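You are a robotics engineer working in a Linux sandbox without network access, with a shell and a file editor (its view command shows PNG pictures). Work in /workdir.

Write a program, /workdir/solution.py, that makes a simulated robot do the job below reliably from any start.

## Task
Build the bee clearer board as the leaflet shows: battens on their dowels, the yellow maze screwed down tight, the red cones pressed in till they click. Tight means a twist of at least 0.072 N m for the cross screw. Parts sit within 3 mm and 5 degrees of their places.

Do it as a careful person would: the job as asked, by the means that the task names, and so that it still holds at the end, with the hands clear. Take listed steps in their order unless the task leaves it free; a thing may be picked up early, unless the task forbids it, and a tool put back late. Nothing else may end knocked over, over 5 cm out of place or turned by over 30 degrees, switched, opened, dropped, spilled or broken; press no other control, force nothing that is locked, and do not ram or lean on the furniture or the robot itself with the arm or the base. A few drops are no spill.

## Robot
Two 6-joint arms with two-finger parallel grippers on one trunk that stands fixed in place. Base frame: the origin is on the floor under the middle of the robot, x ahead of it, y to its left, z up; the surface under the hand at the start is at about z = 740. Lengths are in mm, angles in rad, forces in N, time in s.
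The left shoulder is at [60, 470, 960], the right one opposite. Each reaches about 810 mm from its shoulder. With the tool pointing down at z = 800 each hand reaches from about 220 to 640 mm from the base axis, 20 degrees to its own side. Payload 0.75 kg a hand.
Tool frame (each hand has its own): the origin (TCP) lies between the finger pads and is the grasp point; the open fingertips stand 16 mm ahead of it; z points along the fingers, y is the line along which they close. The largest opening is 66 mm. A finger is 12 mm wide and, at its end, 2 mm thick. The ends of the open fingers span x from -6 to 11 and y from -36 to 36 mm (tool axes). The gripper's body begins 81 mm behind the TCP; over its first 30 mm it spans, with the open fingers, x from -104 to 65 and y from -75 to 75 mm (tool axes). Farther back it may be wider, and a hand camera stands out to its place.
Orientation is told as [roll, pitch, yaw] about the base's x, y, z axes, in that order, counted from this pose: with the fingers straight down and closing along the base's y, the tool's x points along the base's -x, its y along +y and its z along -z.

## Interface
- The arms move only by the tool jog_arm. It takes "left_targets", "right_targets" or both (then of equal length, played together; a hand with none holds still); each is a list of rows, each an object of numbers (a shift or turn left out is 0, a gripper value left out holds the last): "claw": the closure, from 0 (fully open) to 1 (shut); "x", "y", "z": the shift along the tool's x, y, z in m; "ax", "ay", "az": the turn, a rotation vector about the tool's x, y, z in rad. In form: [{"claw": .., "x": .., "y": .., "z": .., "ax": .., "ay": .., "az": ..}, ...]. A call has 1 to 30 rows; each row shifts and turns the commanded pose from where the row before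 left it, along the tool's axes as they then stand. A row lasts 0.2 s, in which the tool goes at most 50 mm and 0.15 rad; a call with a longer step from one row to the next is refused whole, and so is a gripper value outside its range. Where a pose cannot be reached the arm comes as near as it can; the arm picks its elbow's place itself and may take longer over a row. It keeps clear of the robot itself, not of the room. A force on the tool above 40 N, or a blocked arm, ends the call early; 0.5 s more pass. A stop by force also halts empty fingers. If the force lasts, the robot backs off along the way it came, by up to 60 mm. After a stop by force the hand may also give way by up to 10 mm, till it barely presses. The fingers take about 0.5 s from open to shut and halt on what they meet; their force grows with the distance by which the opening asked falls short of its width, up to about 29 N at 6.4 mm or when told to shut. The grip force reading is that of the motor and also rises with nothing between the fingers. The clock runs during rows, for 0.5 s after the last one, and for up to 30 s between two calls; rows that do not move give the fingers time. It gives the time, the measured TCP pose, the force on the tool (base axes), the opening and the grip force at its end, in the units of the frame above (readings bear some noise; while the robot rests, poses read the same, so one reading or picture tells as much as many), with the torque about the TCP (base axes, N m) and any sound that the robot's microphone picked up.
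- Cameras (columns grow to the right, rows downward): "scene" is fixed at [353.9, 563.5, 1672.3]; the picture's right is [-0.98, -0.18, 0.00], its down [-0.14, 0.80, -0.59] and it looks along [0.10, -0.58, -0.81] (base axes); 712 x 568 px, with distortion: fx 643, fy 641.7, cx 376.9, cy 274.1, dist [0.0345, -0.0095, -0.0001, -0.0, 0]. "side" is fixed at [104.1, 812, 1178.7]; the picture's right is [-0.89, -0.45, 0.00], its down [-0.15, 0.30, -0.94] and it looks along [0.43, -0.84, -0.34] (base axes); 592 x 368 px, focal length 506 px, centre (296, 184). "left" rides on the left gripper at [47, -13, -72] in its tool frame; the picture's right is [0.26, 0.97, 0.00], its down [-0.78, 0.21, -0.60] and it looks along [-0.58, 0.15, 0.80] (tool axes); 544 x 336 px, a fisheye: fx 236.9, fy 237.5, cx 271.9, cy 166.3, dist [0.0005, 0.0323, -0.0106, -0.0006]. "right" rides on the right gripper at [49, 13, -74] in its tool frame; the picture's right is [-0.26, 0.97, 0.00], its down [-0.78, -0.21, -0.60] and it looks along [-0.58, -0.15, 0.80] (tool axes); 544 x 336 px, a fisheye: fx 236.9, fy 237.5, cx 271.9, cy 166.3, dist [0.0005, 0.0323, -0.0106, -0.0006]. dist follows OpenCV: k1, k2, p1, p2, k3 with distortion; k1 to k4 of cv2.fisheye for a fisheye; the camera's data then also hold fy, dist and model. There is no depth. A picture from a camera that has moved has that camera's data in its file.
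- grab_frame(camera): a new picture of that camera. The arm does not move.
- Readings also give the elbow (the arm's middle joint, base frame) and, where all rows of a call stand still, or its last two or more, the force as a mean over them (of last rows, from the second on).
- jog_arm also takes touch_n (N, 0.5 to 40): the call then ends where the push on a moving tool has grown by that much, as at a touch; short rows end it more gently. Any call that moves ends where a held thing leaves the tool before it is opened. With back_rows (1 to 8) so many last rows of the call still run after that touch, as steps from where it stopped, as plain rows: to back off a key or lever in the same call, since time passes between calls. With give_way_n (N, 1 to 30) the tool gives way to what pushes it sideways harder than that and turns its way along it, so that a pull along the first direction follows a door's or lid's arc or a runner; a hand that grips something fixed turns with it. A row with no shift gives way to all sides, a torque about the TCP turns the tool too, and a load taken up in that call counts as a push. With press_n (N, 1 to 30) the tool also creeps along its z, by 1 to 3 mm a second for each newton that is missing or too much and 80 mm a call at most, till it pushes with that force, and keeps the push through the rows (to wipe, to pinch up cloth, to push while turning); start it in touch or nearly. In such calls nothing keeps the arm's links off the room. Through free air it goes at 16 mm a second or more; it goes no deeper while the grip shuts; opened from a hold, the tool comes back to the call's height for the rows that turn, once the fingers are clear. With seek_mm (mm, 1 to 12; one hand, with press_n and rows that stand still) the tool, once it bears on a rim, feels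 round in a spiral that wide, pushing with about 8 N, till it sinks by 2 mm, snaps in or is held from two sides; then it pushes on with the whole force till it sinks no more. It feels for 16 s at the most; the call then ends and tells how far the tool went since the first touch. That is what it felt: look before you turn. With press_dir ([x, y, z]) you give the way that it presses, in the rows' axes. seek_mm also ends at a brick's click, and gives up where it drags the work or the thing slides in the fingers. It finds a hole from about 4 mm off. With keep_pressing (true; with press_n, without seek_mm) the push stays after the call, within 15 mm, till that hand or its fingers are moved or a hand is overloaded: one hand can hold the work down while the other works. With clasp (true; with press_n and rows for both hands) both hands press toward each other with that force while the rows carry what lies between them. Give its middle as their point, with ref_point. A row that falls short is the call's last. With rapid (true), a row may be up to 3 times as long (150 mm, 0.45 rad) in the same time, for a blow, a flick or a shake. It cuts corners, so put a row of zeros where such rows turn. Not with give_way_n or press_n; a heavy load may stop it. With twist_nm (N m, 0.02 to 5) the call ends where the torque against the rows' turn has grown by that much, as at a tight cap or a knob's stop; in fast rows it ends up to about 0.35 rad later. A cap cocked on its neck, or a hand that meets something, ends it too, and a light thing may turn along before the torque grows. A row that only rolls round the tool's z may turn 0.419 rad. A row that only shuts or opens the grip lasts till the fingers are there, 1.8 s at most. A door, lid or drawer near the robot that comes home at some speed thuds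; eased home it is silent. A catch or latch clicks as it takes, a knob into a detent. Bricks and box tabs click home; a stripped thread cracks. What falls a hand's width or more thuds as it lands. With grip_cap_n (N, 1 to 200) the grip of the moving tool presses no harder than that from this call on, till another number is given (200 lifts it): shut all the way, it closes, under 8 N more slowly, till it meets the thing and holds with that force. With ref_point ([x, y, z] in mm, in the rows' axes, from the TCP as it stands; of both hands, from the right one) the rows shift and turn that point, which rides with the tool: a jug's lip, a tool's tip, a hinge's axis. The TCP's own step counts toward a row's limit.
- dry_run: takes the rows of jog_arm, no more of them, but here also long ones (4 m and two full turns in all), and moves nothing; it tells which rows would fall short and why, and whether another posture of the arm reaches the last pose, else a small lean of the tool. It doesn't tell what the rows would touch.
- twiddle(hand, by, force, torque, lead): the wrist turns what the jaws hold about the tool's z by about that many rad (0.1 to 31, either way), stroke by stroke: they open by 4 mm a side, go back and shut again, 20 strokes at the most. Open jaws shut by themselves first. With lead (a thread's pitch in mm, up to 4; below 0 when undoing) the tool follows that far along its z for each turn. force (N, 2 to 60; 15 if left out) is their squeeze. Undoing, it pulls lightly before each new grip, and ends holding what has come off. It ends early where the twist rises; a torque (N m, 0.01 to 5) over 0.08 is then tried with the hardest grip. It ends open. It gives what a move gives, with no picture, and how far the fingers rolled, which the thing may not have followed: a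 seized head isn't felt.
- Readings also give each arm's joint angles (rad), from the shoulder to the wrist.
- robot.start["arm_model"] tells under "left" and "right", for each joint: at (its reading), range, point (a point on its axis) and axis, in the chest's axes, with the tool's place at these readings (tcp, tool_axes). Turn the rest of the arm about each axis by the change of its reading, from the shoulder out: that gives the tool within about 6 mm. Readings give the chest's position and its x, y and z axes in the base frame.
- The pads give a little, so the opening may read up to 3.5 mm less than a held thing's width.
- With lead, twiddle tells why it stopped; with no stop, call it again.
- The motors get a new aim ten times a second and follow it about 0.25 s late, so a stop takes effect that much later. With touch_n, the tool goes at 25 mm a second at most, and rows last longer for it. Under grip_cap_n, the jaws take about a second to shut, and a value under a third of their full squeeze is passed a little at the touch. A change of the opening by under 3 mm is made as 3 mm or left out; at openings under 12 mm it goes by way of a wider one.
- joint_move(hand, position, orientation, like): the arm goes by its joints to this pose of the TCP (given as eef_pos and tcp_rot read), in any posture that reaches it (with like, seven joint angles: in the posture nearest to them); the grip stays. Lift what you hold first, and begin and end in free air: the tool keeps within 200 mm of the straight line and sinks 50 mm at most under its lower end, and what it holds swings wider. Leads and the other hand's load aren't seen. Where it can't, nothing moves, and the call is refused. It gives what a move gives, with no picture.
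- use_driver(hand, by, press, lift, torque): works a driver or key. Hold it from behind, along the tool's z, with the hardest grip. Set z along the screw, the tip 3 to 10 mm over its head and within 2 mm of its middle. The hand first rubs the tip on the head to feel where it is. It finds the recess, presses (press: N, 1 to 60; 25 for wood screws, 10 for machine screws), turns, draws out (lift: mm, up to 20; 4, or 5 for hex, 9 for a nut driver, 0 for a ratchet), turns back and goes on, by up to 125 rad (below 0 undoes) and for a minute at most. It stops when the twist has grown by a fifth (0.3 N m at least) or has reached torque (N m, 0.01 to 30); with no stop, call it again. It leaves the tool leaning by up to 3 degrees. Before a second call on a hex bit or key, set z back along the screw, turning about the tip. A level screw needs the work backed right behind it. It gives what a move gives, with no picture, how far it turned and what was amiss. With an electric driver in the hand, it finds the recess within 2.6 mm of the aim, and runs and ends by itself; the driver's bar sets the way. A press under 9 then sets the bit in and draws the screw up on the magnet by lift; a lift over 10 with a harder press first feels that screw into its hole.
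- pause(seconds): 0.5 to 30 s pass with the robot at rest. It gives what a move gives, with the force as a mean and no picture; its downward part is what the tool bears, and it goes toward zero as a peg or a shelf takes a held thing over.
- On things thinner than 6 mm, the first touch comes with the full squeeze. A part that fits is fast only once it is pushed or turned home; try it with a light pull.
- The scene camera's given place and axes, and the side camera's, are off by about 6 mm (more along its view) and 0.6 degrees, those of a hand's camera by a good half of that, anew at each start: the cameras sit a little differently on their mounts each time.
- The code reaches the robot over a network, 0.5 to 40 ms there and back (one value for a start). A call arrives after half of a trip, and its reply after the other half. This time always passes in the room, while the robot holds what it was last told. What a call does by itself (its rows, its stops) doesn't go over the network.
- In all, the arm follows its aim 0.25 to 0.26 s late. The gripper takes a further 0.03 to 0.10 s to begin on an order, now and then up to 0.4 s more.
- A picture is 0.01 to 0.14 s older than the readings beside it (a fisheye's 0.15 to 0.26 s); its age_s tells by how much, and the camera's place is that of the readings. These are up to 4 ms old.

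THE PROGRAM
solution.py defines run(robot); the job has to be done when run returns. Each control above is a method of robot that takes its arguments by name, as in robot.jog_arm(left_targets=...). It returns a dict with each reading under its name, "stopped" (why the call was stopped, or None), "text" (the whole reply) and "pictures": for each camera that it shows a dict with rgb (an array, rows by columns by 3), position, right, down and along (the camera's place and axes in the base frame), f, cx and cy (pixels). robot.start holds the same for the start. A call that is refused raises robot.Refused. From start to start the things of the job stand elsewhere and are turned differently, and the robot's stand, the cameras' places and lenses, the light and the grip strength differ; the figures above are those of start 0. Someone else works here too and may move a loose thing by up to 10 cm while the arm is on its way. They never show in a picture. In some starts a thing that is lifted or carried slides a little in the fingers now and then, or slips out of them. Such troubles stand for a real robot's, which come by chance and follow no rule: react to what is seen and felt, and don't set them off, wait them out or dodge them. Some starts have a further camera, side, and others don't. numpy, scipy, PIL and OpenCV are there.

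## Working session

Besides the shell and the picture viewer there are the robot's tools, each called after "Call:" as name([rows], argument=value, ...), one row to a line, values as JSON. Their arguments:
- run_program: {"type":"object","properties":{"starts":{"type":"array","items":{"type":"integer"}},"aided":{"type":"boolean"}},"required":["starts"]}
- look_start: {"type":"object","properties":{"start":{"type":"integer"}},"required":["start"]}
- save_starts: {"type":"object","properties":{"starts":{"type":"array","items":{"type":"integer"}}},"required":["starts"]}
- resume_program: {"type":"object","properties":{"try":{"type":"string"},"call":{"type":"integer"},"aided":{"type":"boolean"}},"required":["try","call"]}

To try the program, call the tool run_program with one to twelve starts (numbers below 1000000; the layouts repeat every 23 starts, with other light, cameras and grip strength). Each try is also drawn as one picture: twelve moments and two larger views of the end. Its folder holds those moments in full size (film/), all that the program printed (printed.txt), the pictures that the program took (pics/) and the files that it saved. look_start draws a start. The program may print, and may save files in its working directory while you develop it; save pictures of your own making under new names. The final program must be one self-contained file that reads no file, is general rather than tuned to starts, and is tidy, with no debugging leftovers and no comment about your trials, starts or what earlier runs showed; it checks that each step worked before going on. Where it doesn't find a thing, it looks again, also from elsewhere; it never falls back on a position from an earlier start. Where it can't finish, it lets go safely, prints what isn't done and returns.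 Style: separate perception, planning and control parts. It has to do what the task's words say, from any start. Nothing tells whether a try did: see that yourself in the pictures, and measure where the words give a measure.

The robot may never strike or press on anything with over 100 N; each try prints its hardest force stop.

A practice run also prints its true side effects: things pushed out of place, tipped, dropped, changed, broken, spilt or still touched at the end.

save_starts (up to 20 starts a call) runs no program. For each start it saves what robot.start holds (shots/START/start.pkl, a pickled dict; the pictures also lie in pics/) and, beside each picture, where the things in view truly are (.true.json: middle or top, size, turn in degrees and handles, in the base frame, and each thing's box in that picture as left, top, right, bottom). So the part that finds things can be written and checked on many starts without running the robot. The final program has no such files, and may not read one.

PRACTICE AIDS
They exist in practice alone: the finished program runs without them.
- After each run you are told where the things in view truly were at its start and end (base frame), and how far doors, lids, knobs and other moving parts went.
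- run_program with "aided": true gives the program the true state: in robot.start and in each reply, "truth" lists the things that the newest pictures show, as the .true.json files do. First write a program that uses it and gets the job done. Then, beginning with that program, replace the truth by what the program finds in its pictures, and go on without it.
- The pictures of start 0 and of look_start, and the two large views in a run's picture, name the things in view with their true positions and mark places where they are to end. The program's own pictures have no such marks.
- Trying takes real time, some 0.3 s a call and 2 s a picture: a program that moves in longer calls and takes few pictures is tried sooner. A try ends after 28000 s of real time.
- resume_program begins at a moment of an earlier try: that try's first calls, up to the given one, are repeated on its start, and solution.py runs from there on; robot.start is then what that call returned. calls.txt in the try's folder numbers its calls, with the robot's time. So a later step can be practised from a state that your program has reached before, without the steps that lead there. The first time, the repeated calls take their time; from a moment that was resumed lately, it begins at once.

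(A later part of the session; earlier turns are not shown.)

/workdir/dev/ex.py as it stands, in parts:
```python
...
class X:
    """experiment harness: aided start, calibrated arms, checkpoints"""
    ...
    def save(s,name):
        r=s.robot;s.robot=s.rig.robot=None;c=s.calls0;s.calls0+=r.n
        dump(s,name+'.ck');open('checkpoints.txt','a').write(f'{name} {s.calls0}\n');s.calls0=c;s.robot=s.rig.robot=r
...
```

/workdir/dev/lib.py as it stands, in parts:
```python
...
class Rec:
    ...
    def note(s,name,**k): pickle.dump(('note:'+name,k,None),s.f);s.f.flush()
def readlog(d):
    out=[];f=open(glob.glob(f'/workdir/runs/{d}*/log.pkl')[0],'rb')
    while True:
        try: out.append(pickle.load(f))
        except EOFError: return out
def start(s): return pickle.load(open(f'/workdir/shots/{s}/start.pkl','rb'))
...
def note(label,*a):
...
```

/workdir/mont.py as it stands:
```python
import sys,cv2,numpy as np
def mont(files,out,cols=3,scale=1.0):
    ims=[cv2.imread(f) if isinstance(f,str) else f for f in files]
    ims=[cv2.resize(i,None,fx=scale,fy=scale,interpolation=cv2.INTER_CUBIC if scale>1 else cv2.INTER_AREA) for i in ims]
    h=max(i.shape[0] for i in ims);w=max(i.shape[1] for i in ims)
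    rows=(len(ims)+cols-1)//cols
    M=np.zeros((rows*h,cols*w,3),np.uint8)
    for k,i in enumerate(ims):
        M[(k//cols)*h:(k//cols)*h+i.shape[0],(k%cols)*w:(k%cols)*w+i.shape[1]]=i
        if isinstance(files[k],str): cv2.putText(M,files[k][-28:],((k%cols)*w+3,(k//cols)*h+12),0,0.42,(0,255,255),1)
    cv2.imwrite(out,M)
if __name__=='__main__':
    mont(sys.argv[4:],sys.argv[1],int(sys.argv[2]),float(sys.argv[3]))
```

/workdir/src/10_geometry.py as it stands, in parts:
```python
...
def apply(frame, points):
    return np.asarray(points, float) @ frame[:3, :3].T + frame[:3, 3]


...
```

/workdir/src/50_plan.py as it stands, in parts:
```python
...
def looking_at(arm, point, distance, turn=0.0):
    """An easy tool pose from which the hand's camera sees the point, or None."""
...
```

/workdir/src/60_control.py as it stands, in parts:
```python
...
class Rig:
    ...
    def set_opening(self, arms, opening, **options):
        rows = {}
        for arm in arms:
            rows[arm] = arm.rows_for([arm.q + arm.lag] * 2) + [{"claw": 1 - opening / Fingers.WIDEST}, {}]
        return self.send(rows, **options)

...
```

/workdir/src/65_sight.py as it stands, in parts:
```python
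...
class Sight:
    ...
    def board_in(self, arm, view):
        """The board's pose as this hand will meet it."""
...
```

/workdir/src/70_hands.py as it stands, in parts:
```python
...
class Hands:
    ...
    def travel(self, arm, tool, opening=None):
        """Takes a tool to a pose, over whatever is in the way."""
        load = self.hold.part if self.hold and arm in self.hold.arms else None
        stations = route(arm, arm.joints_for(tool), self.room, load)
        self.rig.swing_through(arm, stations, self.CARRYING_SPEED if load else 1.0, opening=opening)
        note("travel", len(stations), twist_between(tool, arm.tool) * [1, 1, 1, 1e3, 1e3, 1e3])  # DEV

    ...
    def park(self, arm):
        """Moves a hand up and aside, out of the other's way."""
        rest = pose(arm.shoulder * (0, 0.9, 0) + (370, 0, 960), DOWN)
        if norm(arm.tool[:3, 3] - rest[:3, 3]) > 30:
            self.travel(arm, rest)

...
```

View /workdir/start0/pics/000_scene.png

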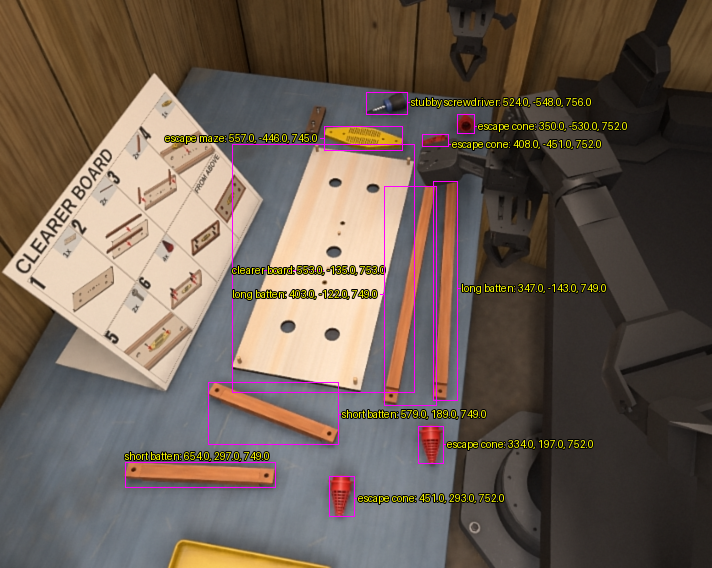

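View /workdir/v/a.png

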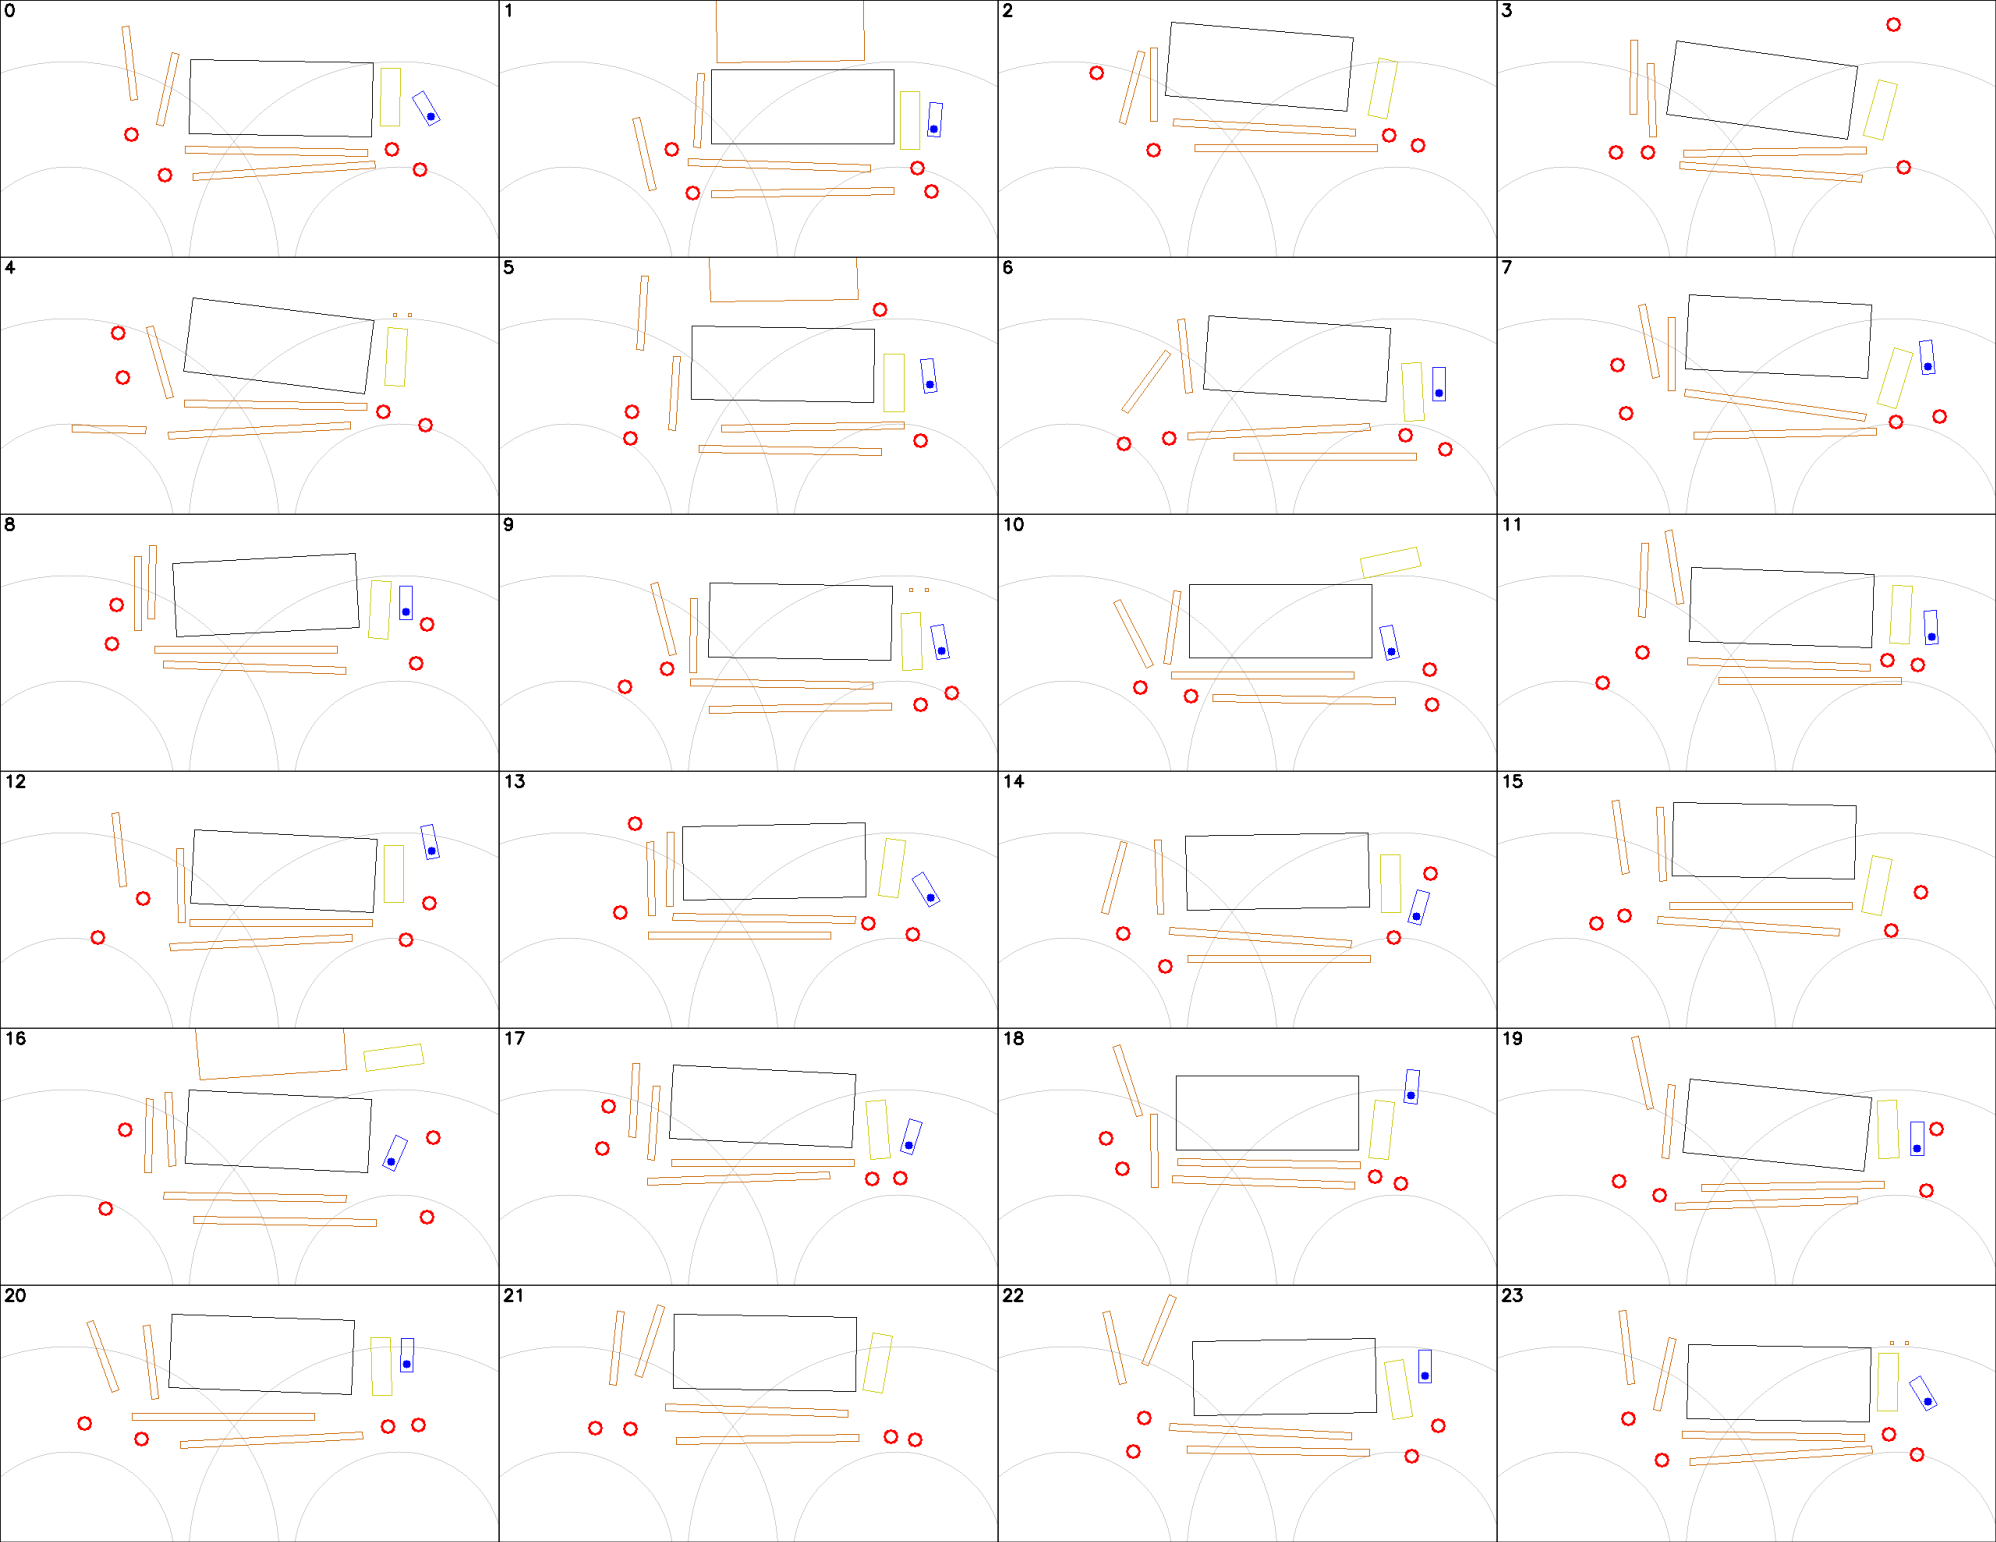

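```bash
cd /workdir && cat runs/023_start0/solution.py; echo ------; cat runs/015_start0/solution.py; echo -----; cat runs/021_start0/solution.py
```

```text
import sys;sys.path.insert(0,'/workdir/dev')
from ex import *
def run(robot):
    x=X.load('022_start0/shorts',robot);H=x.hands;room=x.room;arms=[x.L,x.R];rig=x.rig
    def go(part,m,carrier=None):
        note('move',m.cost,m.arm.hand,np.degrees(tilt_of(DOWN@(part.frame@m.grip.tool)[:3,:3])),m.target[:3,3]);H.take(part,{m.arm:m.grip});H.put_down(m.target,carrier)
    for a,c,hole in ((x.L,(451,293),(170,38)),(x.R,(408,-451),(-170,-38))):
        H.make_room_for([a]);cone=x.cone(a,c)
        while tilt_of(cone.frame)>0.5:
            t=time.time();m=cone_move(arms,a,room,x.board,cone);note('planned',time.time()-t);go(cone,m)
            if tilt_of(m.target)<0.5: cone.frame=pose(m.target[:3,3]*(1,1,0)+(0,0,m.target[2,3]-3.2))
            cone.frame=x.sight.resting(m.arm,x.rig.look(m.arm),cone,5)
        x.save('stood'+a.hand)
        cone.frame=pose(cone.frame[:3,3])
        m=best_move([a],room,cone,standing_cone_grips(),[x.board.frame@flat_pose(*hole,0,t) for t in circle(12)]);seat=inverse(x.board.frame)@m.target
        H.take(cone,{a:m.grip});goals=H.mate(seat,6.2);note(x.text(),a.opening)
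        q0=a.q
        for F in (3,6,10,14,18,22,26,30,35):
            rig.swing({a:a.pressing(q0,(0,0,-F))},free=False);note('press',F,twist_between(goals[a],a.tool)[:3],a.force,a.opening,x.text())
        rig.swing({a:a.q},free=False);H.release(x.board);note('seated?',x.sight.off_seat(a,x.rig.look(a),cone,seat));cone.seat=cone.local=seat
        x.save('in'+a.hand)
------
import sys;sys.path.insert(0,'/workdir/dev')
from ex import *
def run(robot):
    x=X.load('014_start0/seven',robot);rig=x.rig;a=x.R;maze=x.maze
    screw=Part(SCREW,maze.frame@pose((-70,0,10)));az=x.az(a,screw.frame[:3,3]);E=2.0
    def G(h,yaw): return pose(apply(maze.frame,(-70,0,10+16+h)),tool_axes(yaw))@pose((-E,0,0))
    def see():
        x.cal.board_may_have_moved(2,0.006);x.others=[maze];v=x.seeboard(a);x.seepart(a,maze,spread(2,0.3,0.002,0.01),'maze',[screw],v=v)
    def turn(by,n=2):
        c=a.kinematics.forward(a.aim)@pose((E,0,0));aims=[a.kinematics.solve(c@pose(axes=rot_z(by*(i+1)/n))@pose((-E,0,0)),a.aim) for i in range(n)]
        rig.send({a:a.rows_for(aims)});return rig.reply['right_ft_torque'][2],1e3*(a.aim-a.q)[5]
    def yaw():
        r=x.robot.grab_frame(camera='right');return [(t['centre'],t['yaw']) for t in r.get('truth',[]) if 'screw' in t['name'] and t['centre'][0]<600 and t['name']!='stubby screwdriver']
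    rig.glide({a:shifted(a.tool,(0,0,10))});x.goto(a,G(10,az+0.5))
    for k,cap in enumerate((200,200,200,200,None,200,None,200)):
        rig.glide({a:G(9,az+0.5)});see();y0=yaw();P=G(0.5,az+0.5);rig.glide({a:P});ok=rig.settle({a:P},0.7,0.7)
        if cap: rig.set_opening([a],0,grip_cap_n=cap)
        w=a.opening;f=rig.reply['right_gripper_force']
        T=np.array([turn(0.12,1) for j in range(10)])
        x.log(k,y0,w,f,T[:,0],'mean %.3f lag %.1f'%tuple(T[2:].mean(0)),a.opening,twist_between(a.tool,G(0.5,az-0.7))[:3].round(1),x.text()[60:])
        rig.set_opening([a],18);rig.glide({a:shifted(a.tool,(0,0,8))})
    x.log(yaw());x.save('tight')
-----
import sys;sys.path.insert(0,'/workdir/dev')
from ex import *
def run(robot):
    x=X.load('020_start0/first',robot);H=x.hands;room=x.room;arms=[x.L,x.R]
    if 0: room.things+=[Part(Lump((-48,-18,0),(48,18,33)),flat_pose(524,-548,740,deg(31))),Part(BLOCK,flat_pose(667,-480,740,deg(90))),Part(Lump((-105,-70,0),(105,70,24)),flat_pose(545,450,740,0))]
    def both(part,target):
        if part.frame[:3,0]@target[:3,0]<0: part.frame=part.frame@pose(axes=rot_z(np.pi))
        return two_handed_grips(arms,room,part,target)
    def seat_long(part,y):
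        seat=pose((0,y,0));H.take(part,both(part,x.board.frame@seat));H.mate(seat,17);H.release(x.board)
        for a in (x.L,x.R): note('seated?',x.sight.off_seat(a,x.rig.look(a),part,seat))
        part.seat=part.local=seat
    near,far=sorted(room.of(LONG),key=lambda p:p.frame[0,3])
    T=x.board.frame@pose((0,45,0));H.take(near,both(near,T));H.put_down(T,x.board);x.save('parked')
    T=flat_pose(440,-135,749,deg(90));G=both(far,T@far.seat);H.reach_round(far,G);H.shut_on(G,LONG)
    x.rig.glide({a:T@inverse(x.board.frame)@a.tool for a in G},0.3,free=False);x.board.frame=T;x.cal.board_may_have_moved(4,0.015)
    x.rig.set_opening(G,32);H.rise(G,38)
    for a in G: x.sight.board_in(a,x.rig.look(a))
    x.save('pulled')
    seat_long(near,-95);x.save('longs')
    def go(part,m,carrier=None):
        note('move',m.cost,m.arm.hand,np.degrees(tilt_of(DOWN@(part.frame@m.grip.tool)[:3,:3])),m.target[:3,3]);H.take(part,{m.arm:m.grip});H.put_down(m.target,carrier)
    def seat_short(part,xb):
        seats=[flat_pose(xb,0,0,t) for t in (deg(90),deg(-90))];m=best_move(arms,room,part,batten_grips(SHORT),[x.board.frame@s for s in seats]);seat=inverse(x.board.frame)@m.target
        note('move',m.cost,m.arm.hand,np.degrees(tilt_of(DOWN@(part.frame@m.grip.tool)[:3,:3])))
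        H.take(part,{m.arm:m.grip});H.mate(seat,8);H.release(x.board);a=m.arm
        note('seated?',x.sight.off_seat(a,x.rig.look(a),part,seat))
        H.travel(a,looking_at(a,m.target[:3,3],190,0.9));note('seated?',x.sight.off_seat(a,x.rig.look(a),part,seat));part.seat=part.local=seat
    s1,s2=sorted(room.of(SHORT),key=lambda p:p.frame[1,3])
    go(s1,best_move([x.L],room,s1,batten_grips(SHORT),[x.board.frame@flat_pose(70,55,0,t) for t in (0,np.pi)]),x.board);x.save('relayed')
    seat_short(s1,-250);x.save('short1');seat_short(s2,250);x.save('shorts')
    for c in ((451,293),(334,197)):
        H.make_room_for([x.L]);cone=x.cone(x.L,c)
        while tilt_of(cone.frame)>0.5:
            t=time.time();m=cone_move(arms,x.L,room,x.board,cone);note('planned',time.time()-t);go(cone,m)
            if tilt_of(m.target)<0.5: cone.frame=pose(m.target[:3,3]*(1,1,0)+(0,0,m.target[2,3]-3.2))
            cone.frame=x.sight.resting(m.arm,x.rig.look(m.arm),cone,5)
    x.save('stood')
```

```bash
cd /workdir && for r in 010 012 013 014; do echo "--- $r"; cat runs/${r}_start0/solution.py; done; echo; head -c 2500 runs/014_start0/log.txt; echo; cat runs/015_start0/log.txt | cut -c1-250 | grep -v "^.*maze\|board" | head -20
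```

```text
--- 010
import sys;sys.path.insert(0,'/workdir/dev')
from ex import *
def run(robot):
    x=X.load('009_start0/maze',robot);rig=x.rig;a=x.R
    x.cal.board_may_have_moved(1,0.003);v=x.seeboard(a);x.seepart(a,x.maze,spread(1,1,0.01,0.01),'placed',v=v);x.log(twist_between(pose(),inverse(x.board.frame)@x.maze.frame))
    block=Part(BLOCK,flat_pose(667,-480,740,deg(-90)))
    def G():
        s=apply(block.frame,BLOCK.SCREWS[1]);A=tool_axes(x.az(a,s),deg(12))
        return pose(s+2*EZ-A@(2.7,0,12.5),A)
    x.goto(a,shifted(G(),(0,0,50)));x.seepart(a,block,spread(3,1,0.004,0.03),'block');rig.set_opening([a],22)
    rig.glide({a:shifted(G(),(0,0,12))});x.seepart(a,block,spread(1,1,0.004,0.01),'block');rig.settle({a:shifted(G(),(0,0,12))})
    rig.glide({a:G()});x.log(rig.settle({a:G()}),twist_between(a.tool,G()));x.pic(rig.look(a),(),'atscrew')
    rig.set_opening([a],0);x.log(a.opening,x.text(),twist_between(a.tool,G()));x.pic(rig.look(a),(),'gripped')
    grip=inverse(a.tool)@pose(apply(block.frame,BLOCK.SCREWS[1]));x.log(grip[:3,3])
    rig.glide({a:shifted(a.tool,(0,0,45))},speed=0.4);x.log(a.opening,x.text());x.pic(rig.look(a),(),'lifted')
    def goal(h,yaw):
        p=apply(x.board.frame,(-70,0,16+h));A=tool_axes(yaw,deg(12));return pose(p-A@grip[:3,3],A)
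    yaw=x.az(a,apply(x.board.frame,(-70,0,0)))
    rig.glide({a:shifted(goal(40,yaw),(0,-50,0))});rig.glide({a:shifted(goal(12,yaw),(0,-50,0))});x.seeboard(a,'overboard')
    rig.glide({a:goal(13,yaw)});x.seeboard(a,'overhole');x.grip=grip;x.block=block
    def where(): return twist_between(pose(),inverse(x.board.frame)@a.tool@grip)[:3]-(-70,0,16)
    x.log(rig.settle({a:goal(12,yaw)},0.5),where());x.pic(rig.look(a),(),'hover');x.save('hover')
    for h in (8,4,0,-3):
        rig.swing({a:a.model.joints_for(goal(h,yaw),a.q)},free=False);x.log(h,where(),a.force,x.text());x.pic(rig.look(a),(),'down')
    x.save('in')
--- 012
import sys;sys.path.insert(0,'/workdir/dev')
from ex import *
def run(robot):
    x=X.load('010_start0/hover',robot);rig=x.rig;a=x.R;grip=x.grip
    yaw=x.az(a,apply(x.board.frame,(-70,0,0)));maze=x.maze
    if maze.frame[:3,0]@x.board.frame[:3,0]<0: maze.frame=maze.frame@pose(axes=rot_z(np.pi))
    A=tool_axes(yaw,deg(12));screw=Part(SCREW,None)
    def tip(): return apply(a.tool@grip,(0,0,-16))
    def hole(): return apply(maze.frame,(-70,0,10))
    def goal(d): return pose(hole()+d-A@apply(grip,(0,0,-16)),A)
    def measure():
        nonlocal grip
        rig.glide({a:goal((0,0,6))});rig.glide({a:goal((0,-22,6))});screw.frame=a.tool@grip
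        x.others=[maze];x.cal.board_may_have_moved(0.5,0.002);v=x.seeboard(a);v.camera=a.tool@a.model.mount;screw.frame=a.tool@grip
        x.seepart(a,screw,np.diag(np.square([.7,.7,.3,.04,.04,.001])),'screw',v=v);grip=inverse(a.tool)@screw.frame;x.log('tip',apply(grip,(0,0,-16)),grip[:3,2])
        x.seepart(a,maze,spread(1,1,0.004,0.01),'maze',[screw],v=v)
    measure();done=0
    for trial in range(12):
        J=a.kinematics.jacobian(a.q)[:,1];v=J[:3]+np.cross(J[3:],tip()-a.tool[:3,3]);rate=-v[2];v=v/v[2]
        rig.glide({a:goal(v*2.5)})
        for k in range(10):
            e=tip()-hole();h=e[2];miss=e-v*h
            if norm(miss)<0.4 and 1.0<h<4.5: break
            rig.swing({a:a.correction(goal(v*np.clip(h,1.5,4)))})
        q0=a.q;rig.swing({a:a.q+np.eye(6)[1]*(h+3)/rate},free=False);e=tip()-hole()
        x.log('settle',k,miss.round(1),'h %.1f'%h,'peck',e.round(1),a.force,((a.q-q0)*1e3).round())
        if e[2]<-1.8:
            done+=1;x.pic(rig.look(a),(),'in')
            if done==6 or trial>9: break
        rig.glide({a:shifted(a.tool,(0,0,5))})
        if trial%4==3: measure()
    for d in (-6,-9): rig.glide({a:goal((0,0,d))},free=False);x.log('down',tip()-hole(),a.force)
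    x.pic(rig.look(a),(),'in');x.grip=grip;x.save('in')
--- 013
import sys;sys.path.insert(0,'/workdir/dev')
from ex import *
def run(robot):
    x=X.load('012_start0/in',robot);rig=x.rig;a=x.R;maze=x.maze
    rig.set_opening([a],18);x.log(x.text());rig.glide({a:shifted(a.tool,(0,0,20))})
    screw=Part(SCREW,maze.frame@pose((-70,0,16)));yaw=x.az(a,screw.frame[:3,3])
    def G(h): return pose(screw.frame[:3,3]+(0,0,16+h),tool_axes(yaw))
    def see():
        x.cal.board_may_have_moved(1,0.004);x.others=[maze];v=x.seeboard(a);x.seepart(a,maze,spread(1,0.3,0.002,0.01),'maze',[screw],v=v)
        screw.frame=maze.frame@pose((-70,0,screw.frame[2,3]-749));x.seepart(a,screw,spread(0.3,2,0.01,0.001),'screw',v=v);x.log('z',screw.frame[2,3]-maze.frame[2,3]-10)
    rig.glide({a:G(15)});see();x.save('standing')
    for k in range(3):
        rig.glide({a:G(7)});rig.settle({a:G(7)});rig.glide({a:G(0.3)});x.log(rig.settle({a:G(0.3)},0.6,0.8),twist_between(a.tool,G(0.3)));x.pic(rig.look(a),(),'before')
        t=rig.reply['time_s'];r=rig.call('twiddle',hand='right',by=25,force=15,torque=0.1,lead=0.8);x.log(x.text(),r['time_s']-t,a.opening,twist_between(a.tool,G(0.3)),r['right_ft_torque'],[k for k in r if not k.startswith(('left','right'))])
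        x.pic(rig.look(a),(),'after');a.aim=a.q.copy()
        rig.glide({a:shifted(a.tool,(0,0,15))});x.resync(a);rig.glide({a:G(15)});see();x.save('tw%d'%k)
--- 014
import sys;sys.path.insert(0,'/workdir/dev')
from ex import *
def run(robot):
    x=X.load('013_start0/standing',robot);rig=x.rig;a=x.R;maze=x.maze
    screw=Part(SCREW,maze.frame@pose((-70,0,15)));az=x.az(a,screw.frame[:3,3])
    def G(h,yaw): return pose(apply(maze.frame,(-70,0,10+16+h)),tool_axes(yaw))
    def see():
        x.cal.board_may_have_moved(1,0.004);x.others=[maze];v=x.seeboard(a);x.seepart(a,maze,spread(1,0.3,0.002,0.01),'maze',[screw],v=v)
    def roll(by,**k):
        n=int(np.ceil(abs(by)/0.4));rig.send({a:a.rows_for([a.aim+np.eye(6)[5]*by*(i+1)/n for i in range(n)]+[a.aim+np.eye(6)[5]*by])},**k)
    def tq(): return '%.2f lag %.1f'%(rig.reply['right_ft_torque'][2],1e3*(a.aim-a.q)[5])
    rig.glide({a:G(20,az)});roll(-2.5-a.q[5]);h=5.0
    for k in range(13):
        y=az+2.5
        if k%3==0: rig.glide({a:G(h+8,y)});see();rig.settle({a:G(h+8,y)})
        P=G(max(h,0.8),y);rig.glide({a:P});ok=rig.settle({a:P},0.6,0.7);x.pic(rig.look(a),(),'s%d'%k);e=twist_between(a.tool,P)[:3]
        rig.set_opening([a],0,grip_cap_n=15 if k<10 else (20 if k<11 else 200));w=a.opening;f=rig.reply['right_gripper_force']
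        out=[]
        for j in range(4 if k>6 else 1): roll(5/(4 if k>6 else 1));out.append(tq())
        x.log(k,ok,e.round(1),w,f,out,a.opening,twist_between(a.tool,P)[:3].round(1),x.text()[60:])
        rig.set_opening([a],18);roll(-5);x.log('   back',tq(),twist_between(a.tool,P)[:3].round(1));h-=0.64
        if k==6: x.save('seven')
    rig.glide({a:G(20,az+2.5)});see();x.save('tight')

[275] board right 1.00 107 [ 0.07 -0.04  0.31  2.07 -1.1  -0.28]
[275] maze 0.92 98 [-0.88  0.48  0.06  0.95  0.03  1.16]
[281] 0 True [-0.1  0.5  0.2] 8.1 18.7 ['0.07 lag -3.3'] 8.1 [-0.4  1.   0.4] 411]
[283]    back -0.10 lag -18.2 [-1.2  0.4 -0.6]
[287] 1 True [-0.1 -0.1  0.5] 8.1 18.8 ['0.10 lag -2.4'] 8.1 [0.5 0.7 0.8] 411]
[289]    back -0.05 lag -17.7 [-0.3  0.  -0. ]
[294] 2 True [-0.1 -0.2  0.5] 8.1 18.6 ['0.04 lag -3.1'] 8.1 [ 0.5 -0.2  1. ] 411]
[296]    back -0.06 lag -9.2 [ 1.6 -1.   0.7]
[298] board right 0.99 99 [ 0.09 -0.03 -0.3   1.2  -0.51  0.4 ]
[298] maze 0.93 97 [-0.71  0.46  0.05  0.24  0.33 -4.32]
[311] 3 False [ 0.1  0.1 -1.2] 7.7 18.4 ['0.06 lag 1.5'] 7.7 [ 0.8  1.5 -0.5] 411]
[313]    back -0.07 lag -19.0 [ 0.8  1.8 -0.6]
[318] 4 True [-0.4 -0.   0.2] 7.9 19.3 ['0.07 lag -2.9'] 8.1 [-0.   0.1  0.7] 585]
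[320]    back -0.06 lag -14.9 [-0.9 -1.   0.7]
[324] 5 True [ 0.  -0.1 -0. ] 8.1 18.6 ['0.04 lag -7.3'] 8.1 [0.6 0.3 0.8] 411]
[326]    back -0.05 lag -13.9 [1.  0.4 1.2]
[328] board right 1.00 96 [ 0.09 -0.01 -0.18  0.25 -0.36  0.48]
[328] maze 0.91 96 [-0.65 -0.31 -0.02  0.15 -0.06 -3.96]
[344] 6 False [-0.5  1.   0.5] 8.1 18.2 ['0.13 lag -0.5'] 8.1 [-1.2  0.3  0.3] 585]
[346]    back -0.03 lag -15.0 [-2.3 -0.9 -0.1]
[356] 7 True [ 0.4 -0.   0.1] 7.9 18.4 ['0.05 lag -5.1', '0.08 lag 6.4', '0.12 lag 2.5', '0.10 lag 6.4'] 8.1 [1.  1.2 0.2] 411]
[358]    back -0.08 lag -10.5 [ 0.7  0.9 -0.2]
[371] 8 False [-0.5 -0.8  0.2] 7.7 17.9 ['0.10 lag -8.2', '0.02 lag -3.3', '0.06 lag 0.8', '0.07 lag 1.1'] 0.0 [-0.2  3.7 -0.4] 411]
[373]    back -0.04 lag -12.3 [-3.3  7.7 -0.7]
[375] board right 0.34 32 [ 0.  0.  0.  0.  0. -0.]
[375] maze 0.08 7 [-0.6  -0.63 -0.08 -0.16 -0.05  7.07]
[392] 9 False [ 1.2  1.2 -1.1] 0.1 0.0 ['0.02 lag 2.7', '0.08 lag 4.9', '0.10 lag 7.8', '0.09 lag 5.7'] 0.1 [ 0.3  0.6 -1.9] 411]
[394]    back -0.08 lag -12.8 [ 0.5  0.4 -2.1]
[407] 10 False [-0.1  0.  -1.4] 0.0 7.1 ['0.06 lag 2.1', '0.03 lag 1.7', '0.05 lag 1.2', '0.05 lag 0.7'] 0.0 [-1.1 -0.1 -1.9] 411]
[409]    back -0.06 lag -8.4 [-2.4  1.3 -2. ]
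[420] 11 True [-0.2 -0.   0.4] 0.0 22.3 ['0.05 lag 5.0', '0.03 lag 7.0', '0.06 lag 3.6', '0.03 lag 7.5'] 0.0 [1.2 1.3 0.2] 411]
[422]    back -0.08 lag -12.6 [1.2 1.3 0.1]
[424] board right 0.60 52 [ 0.  0.  0.  0. -0. -0.]
[424] maze 0.08 7 [-2.46 -0.65 -0.09 -0.51 -0.1  -5.7 ]
[433] 12 True [-0.1  0.6 -0.5] 0.0 22.6 ['0.05 lag 9.3', '0.03 lag 2.0', '0.04 lag 11.2', '0.00 lag 8.3'] 0.0 [-0.5  0.7 -0.8] 411]
[435] 
[367] 0 [([461.0, -205.0, 753.0], 110.0)] 7.9 29.0 [0.   0.02 0.01 0.06 0.04 0.05 0.01 0.05 0.09 0.03] mean 0.042 lag -0.9 7.9 [ 0.4 -0.2 -0.3] 665]
[390] 1 [([461.0, -205.0, 753.0], 42.0)] 7.4 28.8 [0.04 0.12 0.09 0.08 0.04 0.02 0.08 0.04 0.01 0.07] mean 0.054 lag 2.1 7.4 [ 0.8  0.1 -1.4] 665]
[413] 2 [([461.0, -205.0, 753.0], -28.0)] 7.8 28.5 [0.07 0.04 0.07 0.09 0.1  0.13 0.09 0.11 0.1  0.1 ] mean 0.099 lag -3.2 7.5 [ 0.3  0.1 -2. ] 665]
[436] 3 [([461.0, -205.0, 753.0], -67.0)] 7.4 29.4 [0.07 0.06 0.13 0.13 0.1  0.07 0.14 0.13 0.05 0.12] mean 0.109 lag -2.1 7.4 [ 0.6 -0.  -1.1] 665]
[458] 4 [([461.0, -205.0, 753.0], -71.0)] 18.5 0.0 [ 0.03  0.01  0.06  0.07 -0.02  0.08  0.1   0.01  0.02  0.03] mean 0.044 lag -7.0 18.5 [ 1.1 -0.6 -2. ] 665]
[475] 5 [([461.0, -205.0, 753.0], -71.0)] 7.5 29.1 [0.11 0.09 0.16 0.14 0.17 0.12 0.09 0.1  0.13 0.1 ] mean 0.126 lag -5.8 7.4 [-1.   0.4 -1. ] 665]
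[493] 6 [([461.0, -206.0, 753.0], -73.0)] 18.5 0.0 [ 0.09  0.08  0.06  0.01  0.09  0.03 -0.01  0.02  0.02  0.01] mean 0.029 lag -12.0 18.5 [-0.7 -2.1 -1.1] 665]
[511] 7 [([461.0, -206.0, 753.0], -73.0)] 7.9 29.5 [0.09 0.14 0.15 0.17 0.11 0.1  0.1  0.08 0.07 0.13] mean 0.114 lag -8.9 7.4 [ 0.7  0.4 -0.9] 665]
[514] [([460.0, -206.0, 753.0], -75.0)]
```

```bash
cd /workdir && ls runs/015_start0 runs/013_start0 | head -60; cat runs/013_start0/log.txt | cut -c1-420; python - <<'E'
import sys;sys.path.insert(0,'dev')
from lib import *
L=readlog('015_start0')
r=[r for n,k,r in L if n=='grab_frame'][-1]
print(r['truth'])
print([r['text'] for n,k,r in L if n=='jog_arm'][-3])
E
```

```text
runs/013_start0:
calls.txt
checkpoints.txt
film
film.png
log.pkl
log.txt
pics
printed.txt
solution.py
standing.ck
tw0.ck
tw1.ck
tw2.ck
v

runs/015_start0:
calls.txt
checkpoints.txt
film
film.png
log.pkl
log.txt
pics
printed.txt
solution.py
tight.ck
v
[268] right joints allow a turn about the tool's z of: [2.967, -2.967]
[271] board right 1.00 127 [ 0.07  0.05 -0.09  0.46 -0.17  0.09]
[271] maze 0.78 43 [-0.25 -0.36  0.01  0.26 -0.18  0.73]
[271] screw 0.48 18 [ 0.05 -0.29 -0.73  1.14  0.44  0.  ]
[271] z 5.810589370748744
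[281] True [-0.59 -0.01 -0.15 -0.   -0.    0.  ]
[283] fingers rolled: 8.657 | strokes: 8 66.19999999999999 34.8 [ 1.23  1.24  5.46 -0.    0.01 -0.62] [0.04, -0.04, 0.02] ['stopped', 'text', 'time_s', 'chest position', 'chest axes', 'fingers rolled', 'strokes', 'truth', 'pictures']
[288] board right 1.00 124 [-0.02 -0.01  0.02  1.15  0.39  0.48]
[288] maze 0.81 48 [ 0.08 -0.07 -0.    0.24 -0.26  1.26]
[288] screw 0.45 17 [-0.   -0.03 -1.08  0.35  0.29 -0.  ]
[288] z 5.535286174155544
[296] True [ 0.35 -0.07 -0.46 -0.   -0.    0.  ]
[298] fingers rolled: 5.131 | strokes: 4 | stopped: the twist at the wrist rose to the torque asked for 27.80000000000001 15.0 [ 3.01 -1.03  5.36  0.   -0.    2.  ] [-0.03, 0.08, -0.07] ['stopped', 'text', 'time_s', 'chest position', 'chest axes', 'fingers rolled', 'strokes', 'truth', 'pictures']
[303] board right 1.00 119 [ 0.31 -0.18 -0.03 -0.04 -0.07  0.72]
[303] maze 0.71 38 [-2.53  1.63 -0.1   0.4  -0.19 -5.16]
[303] screw 0.53 14 [-0.29  0.52 -1.73 -1.84 -0.63  0.  ]
[303] z 5.228916824272915
[311] False [ 0.72  0.7   0.09  0.   -0.01  0.  ]
[313] fingers rolled: 0.541 | strokes: 2 | stopped: the twist at the wrist rose to the torque asked for 12.600000000000023 14.7 [-0.46  0.53  1.19  0.    0.   -0.48] [-0.02, 0.05, -0.04] ['stopped', 'text', 'time_s', 'chest position', 'chest axes', 'fingers rolled', 'strokes', 'truth', 'pictures']
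[318] board right 1.00 131 [-0.08  0.02  0.07  0.73  0.24  0.04]
[318] maze 0.76 38 [ 0.7  -0.2   0.04  0.15 -0.24  2.89]
[318] screw 0.44 16 [-0.23  0.26 -2.13 -0.54 -0.13  0.  ]
[318] z 4.811044529074138
[{'name': 'clearer board', 'centre': [463.0, -136.0, 753.0], 'size': [520.0, 210.0, 26.0], 'yaw': -92.0, 'tilt': 0, 'foot_top_z': [740.0, 766.0]}, {'name': 'long batten', 'centre': [324.0, -143.0, 749.0], 'size': [520.0, 20.0, 18.0], 'yaw': -92.0, 'tilt': 0, 'foot_top_z': [740.0, 758.0]}, {'name': 'short batten', 'centre': [579.0, 189.0, 749.0], 'size': [210.0, 20.0, 18.0], 'yaw': -12.0, 'tilt': 0, 'foot_top_z': [740.0, 758.0]}, {'name': 'long batten', 'centre': [345.0, -121.0, 749.0], 'size': [520.0, 20.0, 18.0], 'yaw': -92.0, 'tilt': 0, 'foot_top_z': [740.0, 758.0]}, {'name': 'short batten', 'centre': [654.0, 297.0, 749.0], 'size': [210.0, 20.0, 18.0], 'yaw': -173.0, 'tilt': 0, 'foot_top_z': [740.0, 758.0]}, {'name': 'escape maze', 'centre': [463.0, -137.0, 754.0], 'size': [164.0, 56.0, 10.0], 'yaw': 87.0, 'tilt': 0, 'foot_top_z': [749.0, 759.0]}, {'name': 'escape cone', 'centre': [334.0, 197.0, 752.0], 'size': [36.0, 36.0, 52.0], 'yaw': 156.0, 'tilt': 107, 'foot_top_z': [722.0, 782.0]}, {'name': 'escape cone', 'centre': [451.0, 293.0, 752.0], 'size': [36.0, 36.0, 52.0], 'yaw': 133.0, 'tilt': 106, 'foot_top_z': [724.0, 780.0]}, {'name': 'escape cone', 'centre': [408.0, -451.0, 752.0], 'size': [36.0, 36.0, 52.0], 'yaw': -42.0, 'tilt': 106, 'foot_top_z': [724.0, 780.0]}, {'name': 'escape cone', 'centre': [350.0, -530.0, 752.0], 'size': [36.0, 36.0, 52.0], 'yaw': -74.0, 'tilt': 107, 'foot_top_z': [727.0, 778.0]}, {'name': 'cross screw', 'centre': [460.0, -206.0, 753.0], 'size': [9.0, 9.0, 20.0], 'yaw': -75.0, 'tilt': 0, 'foot_top_z': [743.0, 763.0]}, {'name': 'roof board',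 'centre': [505.0, 685.0, 845.0], 'size': [58.0, 160.0, 16.0], 'yaw': -30.0, 'tilt': 0, 'foot_top_z': [837.0, 853.0]}, {'name': 'nest board', 'centre': [505.0, 685.0, 829.0], 'size': [58.0, 150.0, 15.0], 'yaw': -30.0, 'tilt': 0, 'foot_top_z': [822.0, 837.0]}, {'name': 'nest board', 'centre': [505.0, 685.0, 814.0], 'size': [58.0, 150.0, 15.0], 'yaw': -30.0, 'tilt': 0, 'foot_top_z': [807.0, 822.0]}, {'name': 'scrap tray', 'centre': [545.0, 450.0, 751.0], 'size': [125.0, 215.0, 22.0], 'yaw': -90.0, 'tilt': 0, 'foot_top_z': [740.0, 762.0]}, {'name': 'moldy nest board', 'centre': [505.0, 685.0, 799.0], 'size': [58.0, 150.0, 15.0], 'yaw': -30.0, 'tilt': 0, 'foot_top_z': [792.0, 807.0]}]
time_s: 605.5
left_eef_pos: [323.1, 469.8, 1001.0]
left_tcp_rot: [-0.023, 0.014, 0.026]
left_force: [0.8, 0.6, 0.0]
left_ft_torque: [0.01, -0.01, -0.01]
left_gripper_width: 66.0
left_gripper_force: 0.1
left_joint angles: [-0.017, -0.286, 0.0, 2.072, 0.023, 1.37, 0.005]
left_elbow: [32.9, 470.0, 1265.0]
right_eef_pos: [461.4, -206.8, 777.6]
right_tcp_rot: [0.047, 0.021, -0.154]
right_force: [-1.1, -0.8, -0.1]
right_ft_torque: [-0.03, -0.11, 0.13]
right_gripper_width: 7.4
right_gripper_force: 28.2
right_joint angles: [0.56, 0.682, 0.0, 1.524, 0.063, 0.922, 0.675]
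right_elbow: [260.1, -345.0, 1154.9]
right joints allow a turn about the tool's z of: [2.269, -3.665]
chest position: [-0.0, -0.0, 960.0]
chest axes: [[1.0, 0.0, 0.0], [0.0, 1.0, 0.0], [0.0, 0.0, 1.0]]
```

```bash
cd /workdir && cat dev/o1.py; python - <<'E'
import sys;sys.path.insert(0,'dev')
from lib import *
from lay import things
rows=[]
for s in range(0,40,3):
    st=start(s);print(s,st['left_eef_pos'],st['right_eef_pos'],np.round(st['left_tcp_rot'],1),np.round(st['right_tcp_rot'],1))
ims=[]
for s in range(1,40,5):
    st=start(s)
    for h in HANDS: ims.append(st['pictures'][h]['rgb'][:,:,::-1])
mont(ims,'v/a.png',4,0.7)
E
```

```text
from ex import *
ims=[]
for s in range(0,40):
    st=start(s);p=st['pictures']['scene'];v=View(p,told_camera_pose(p))
    Y,Xs=np.meshgrid(np.arange(650,-800,-5.),np.arange(950,100,-5.))
    im=v.sample(v.project(np.stack([Xs,Y,0*Xs+740],-1)))[:,:,::-1].clip(0,255).astype(np.uint8).copy()
    cv2.putText(im,str(s),(3,15),0,0.5,(0,255,255),1);ims.append(im)
mont(ims[:36],'v/a.png',6,1)
0 [287.5, 29.5, 1036.2] [362.3, -318.6, 1051.2] [ 0.  0. -0.] [-0.  0.  0.]
3 [341.9, 88.6, 1002.1] [349.2, -229.4, 1049.8] [ 0.  0. -0.] [-0.  0.  0.]
6 [286.7, 31.2, 1038.1] [394.0, -353.6, 1066.3] [ 0.  0. -0.] [-0.  0.  0.]
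9 [351.7, 25.0, 996.8] [387.5, -366.9, 1049.7] [ 0.  0. -0.] [-0.  0.  0.]
12 [352.2, 18.0, 980.7] [410.9, -277.5, 1012.7] [ 0.  0. -0.] [-0.  0.  0.]
15 [350.2, 48.2, 1009.2] [309.0, -171.2, 1065.8] [ 0.  0. -0.] [-0.  0.  0.]
18 [335.6, 109.9, 1038.8] [407.3, -317.8, 1029.0] [ 0.  0. -0.] [-0.  0.  0.]
21 [280.4, 70.8, 1044.4] [349.9, -228.9, 1067.1] [ 0.  0. -0.] [-0.  0.  0.]
24 [288.0, -5.0, 993.9] [455.8, -376.6, 997.5] [ 0.  0. -0.] [-0.  0.  0.]
27 [348.7, 53.8, 1018.8] [396.8, -305.1, 1015.9] [ 0.  0. -0.] [-0.  0.  0.]
30 [286.7, 40.9, 1071.5] [330.0, -257.2, 1076.4] [ 0.  0. -0.] [-0.  0.  0.]
33 [344.8, 75.6, 999.2] [446.5, -330.3, 1020.6] [ 0.  0. -0.] [-0.  0.  0.]
36 [283.5, 55.6, 1038.0] [407.4, -293.8, 1049.4] [ 0.  0. -0.] [-0.  0.  0.]
39 [286.1, 42.7, 1044.6] [354.5, -220.6, 1062.4] [ 0.  0. -0.] [-0.  0.  0.]
```

View /workdir/v/a.png

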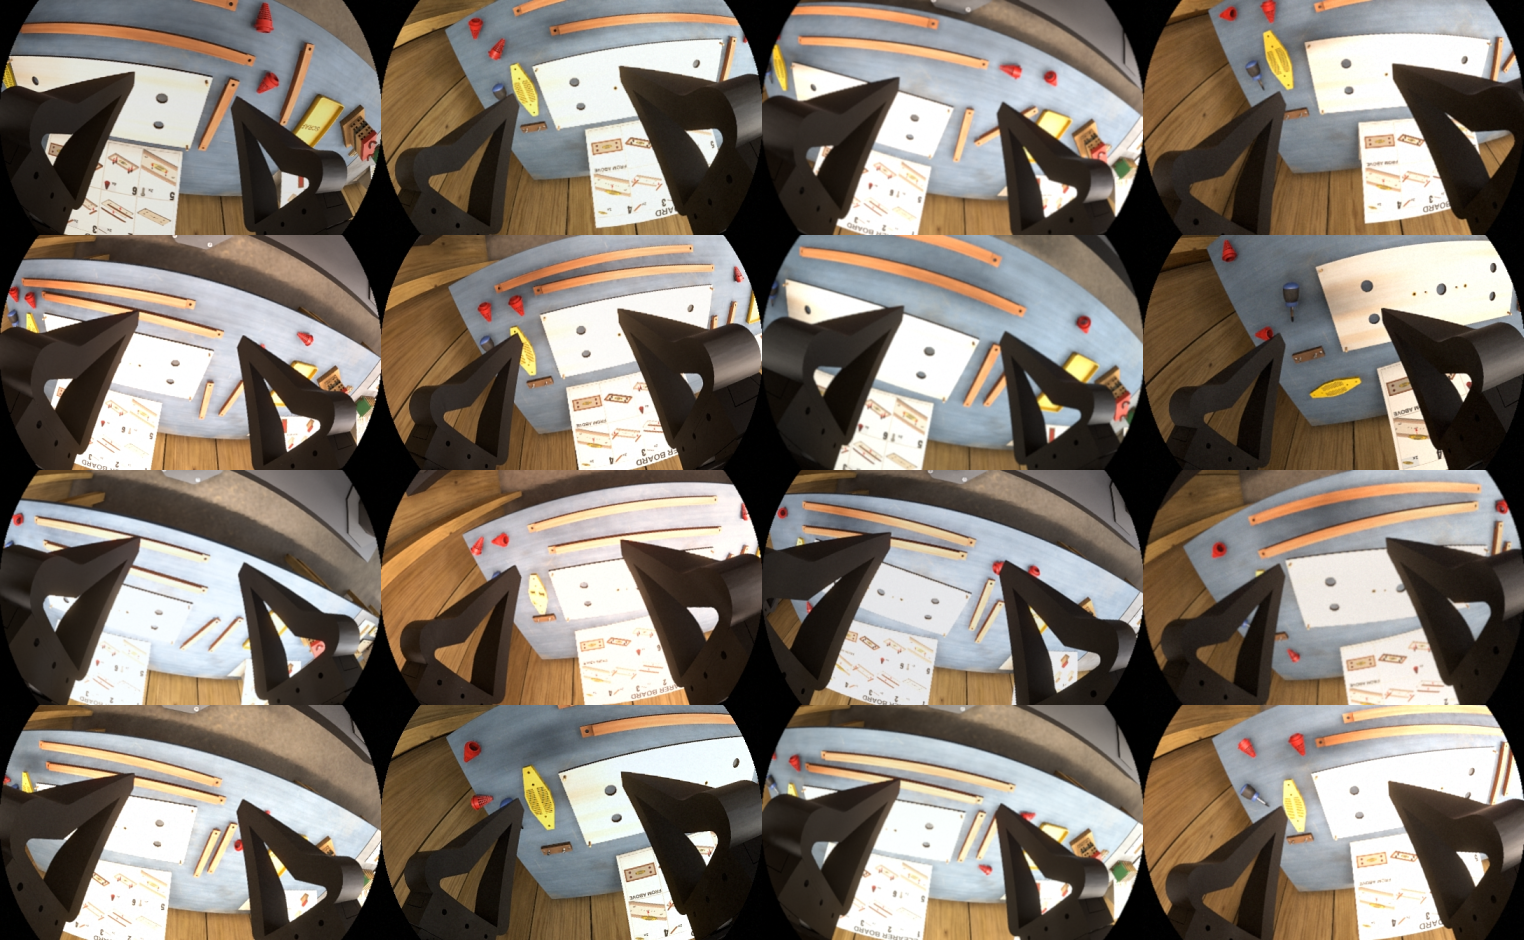

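```bash
cd /workdir
cat > solution.py <<'E'
import sys;sys.path.insert(0,'/workdir/dev')
from ex import *
def run(robot):
    x=X(robot);H=x.hands;rig=x.rig;B=x.board.frame;x.room.things=[x.board];x.room.right=-1000
    x.shots=[]
    def look(a,tag):
        v=rig.look(a);x.shots.append((tag,a.hand,a.q.copy(),a.opening,x.robot.n));return v
    H.park(x.L)
    for a in (x.R,x.L):
        sg=1 if a is x.L else -1
        H.travel(a,looking_at(a,np.array([520,sg*170-60,740.]),330));v=look(a,'over')
        try: x.sight.board_in(a,v)
        except Mishap: pass
        for (px,py,d,turn) in ((150,0,290,0),(120,30,190,0),(200,-20,200,-0.7),(240,70,220,1.2),(170,150,250,0.4),(370,130,270,0),(370,-90,270,0)):
            P=looking_at(a,apply(B,(sg*px,py,0)),d,turn)
            if P is None: note('none',px,py);continue
            H.travel(a,P)
            try: x.sight.board_in(a,look(a,'s'))
            except Mishap: pass
        H.park(a)
    x.robot.grab_frame(camera='scene')
    rig.set_opening([x.L,x.R],0,grip_cap_n=200);note('grip',rig.reply['left_gripper_force'],rig.reply['right_gripper_force']);rig.set_opening([x.L,x.R],66)
    x.save('cal')
E
```

```text
(no output)
```

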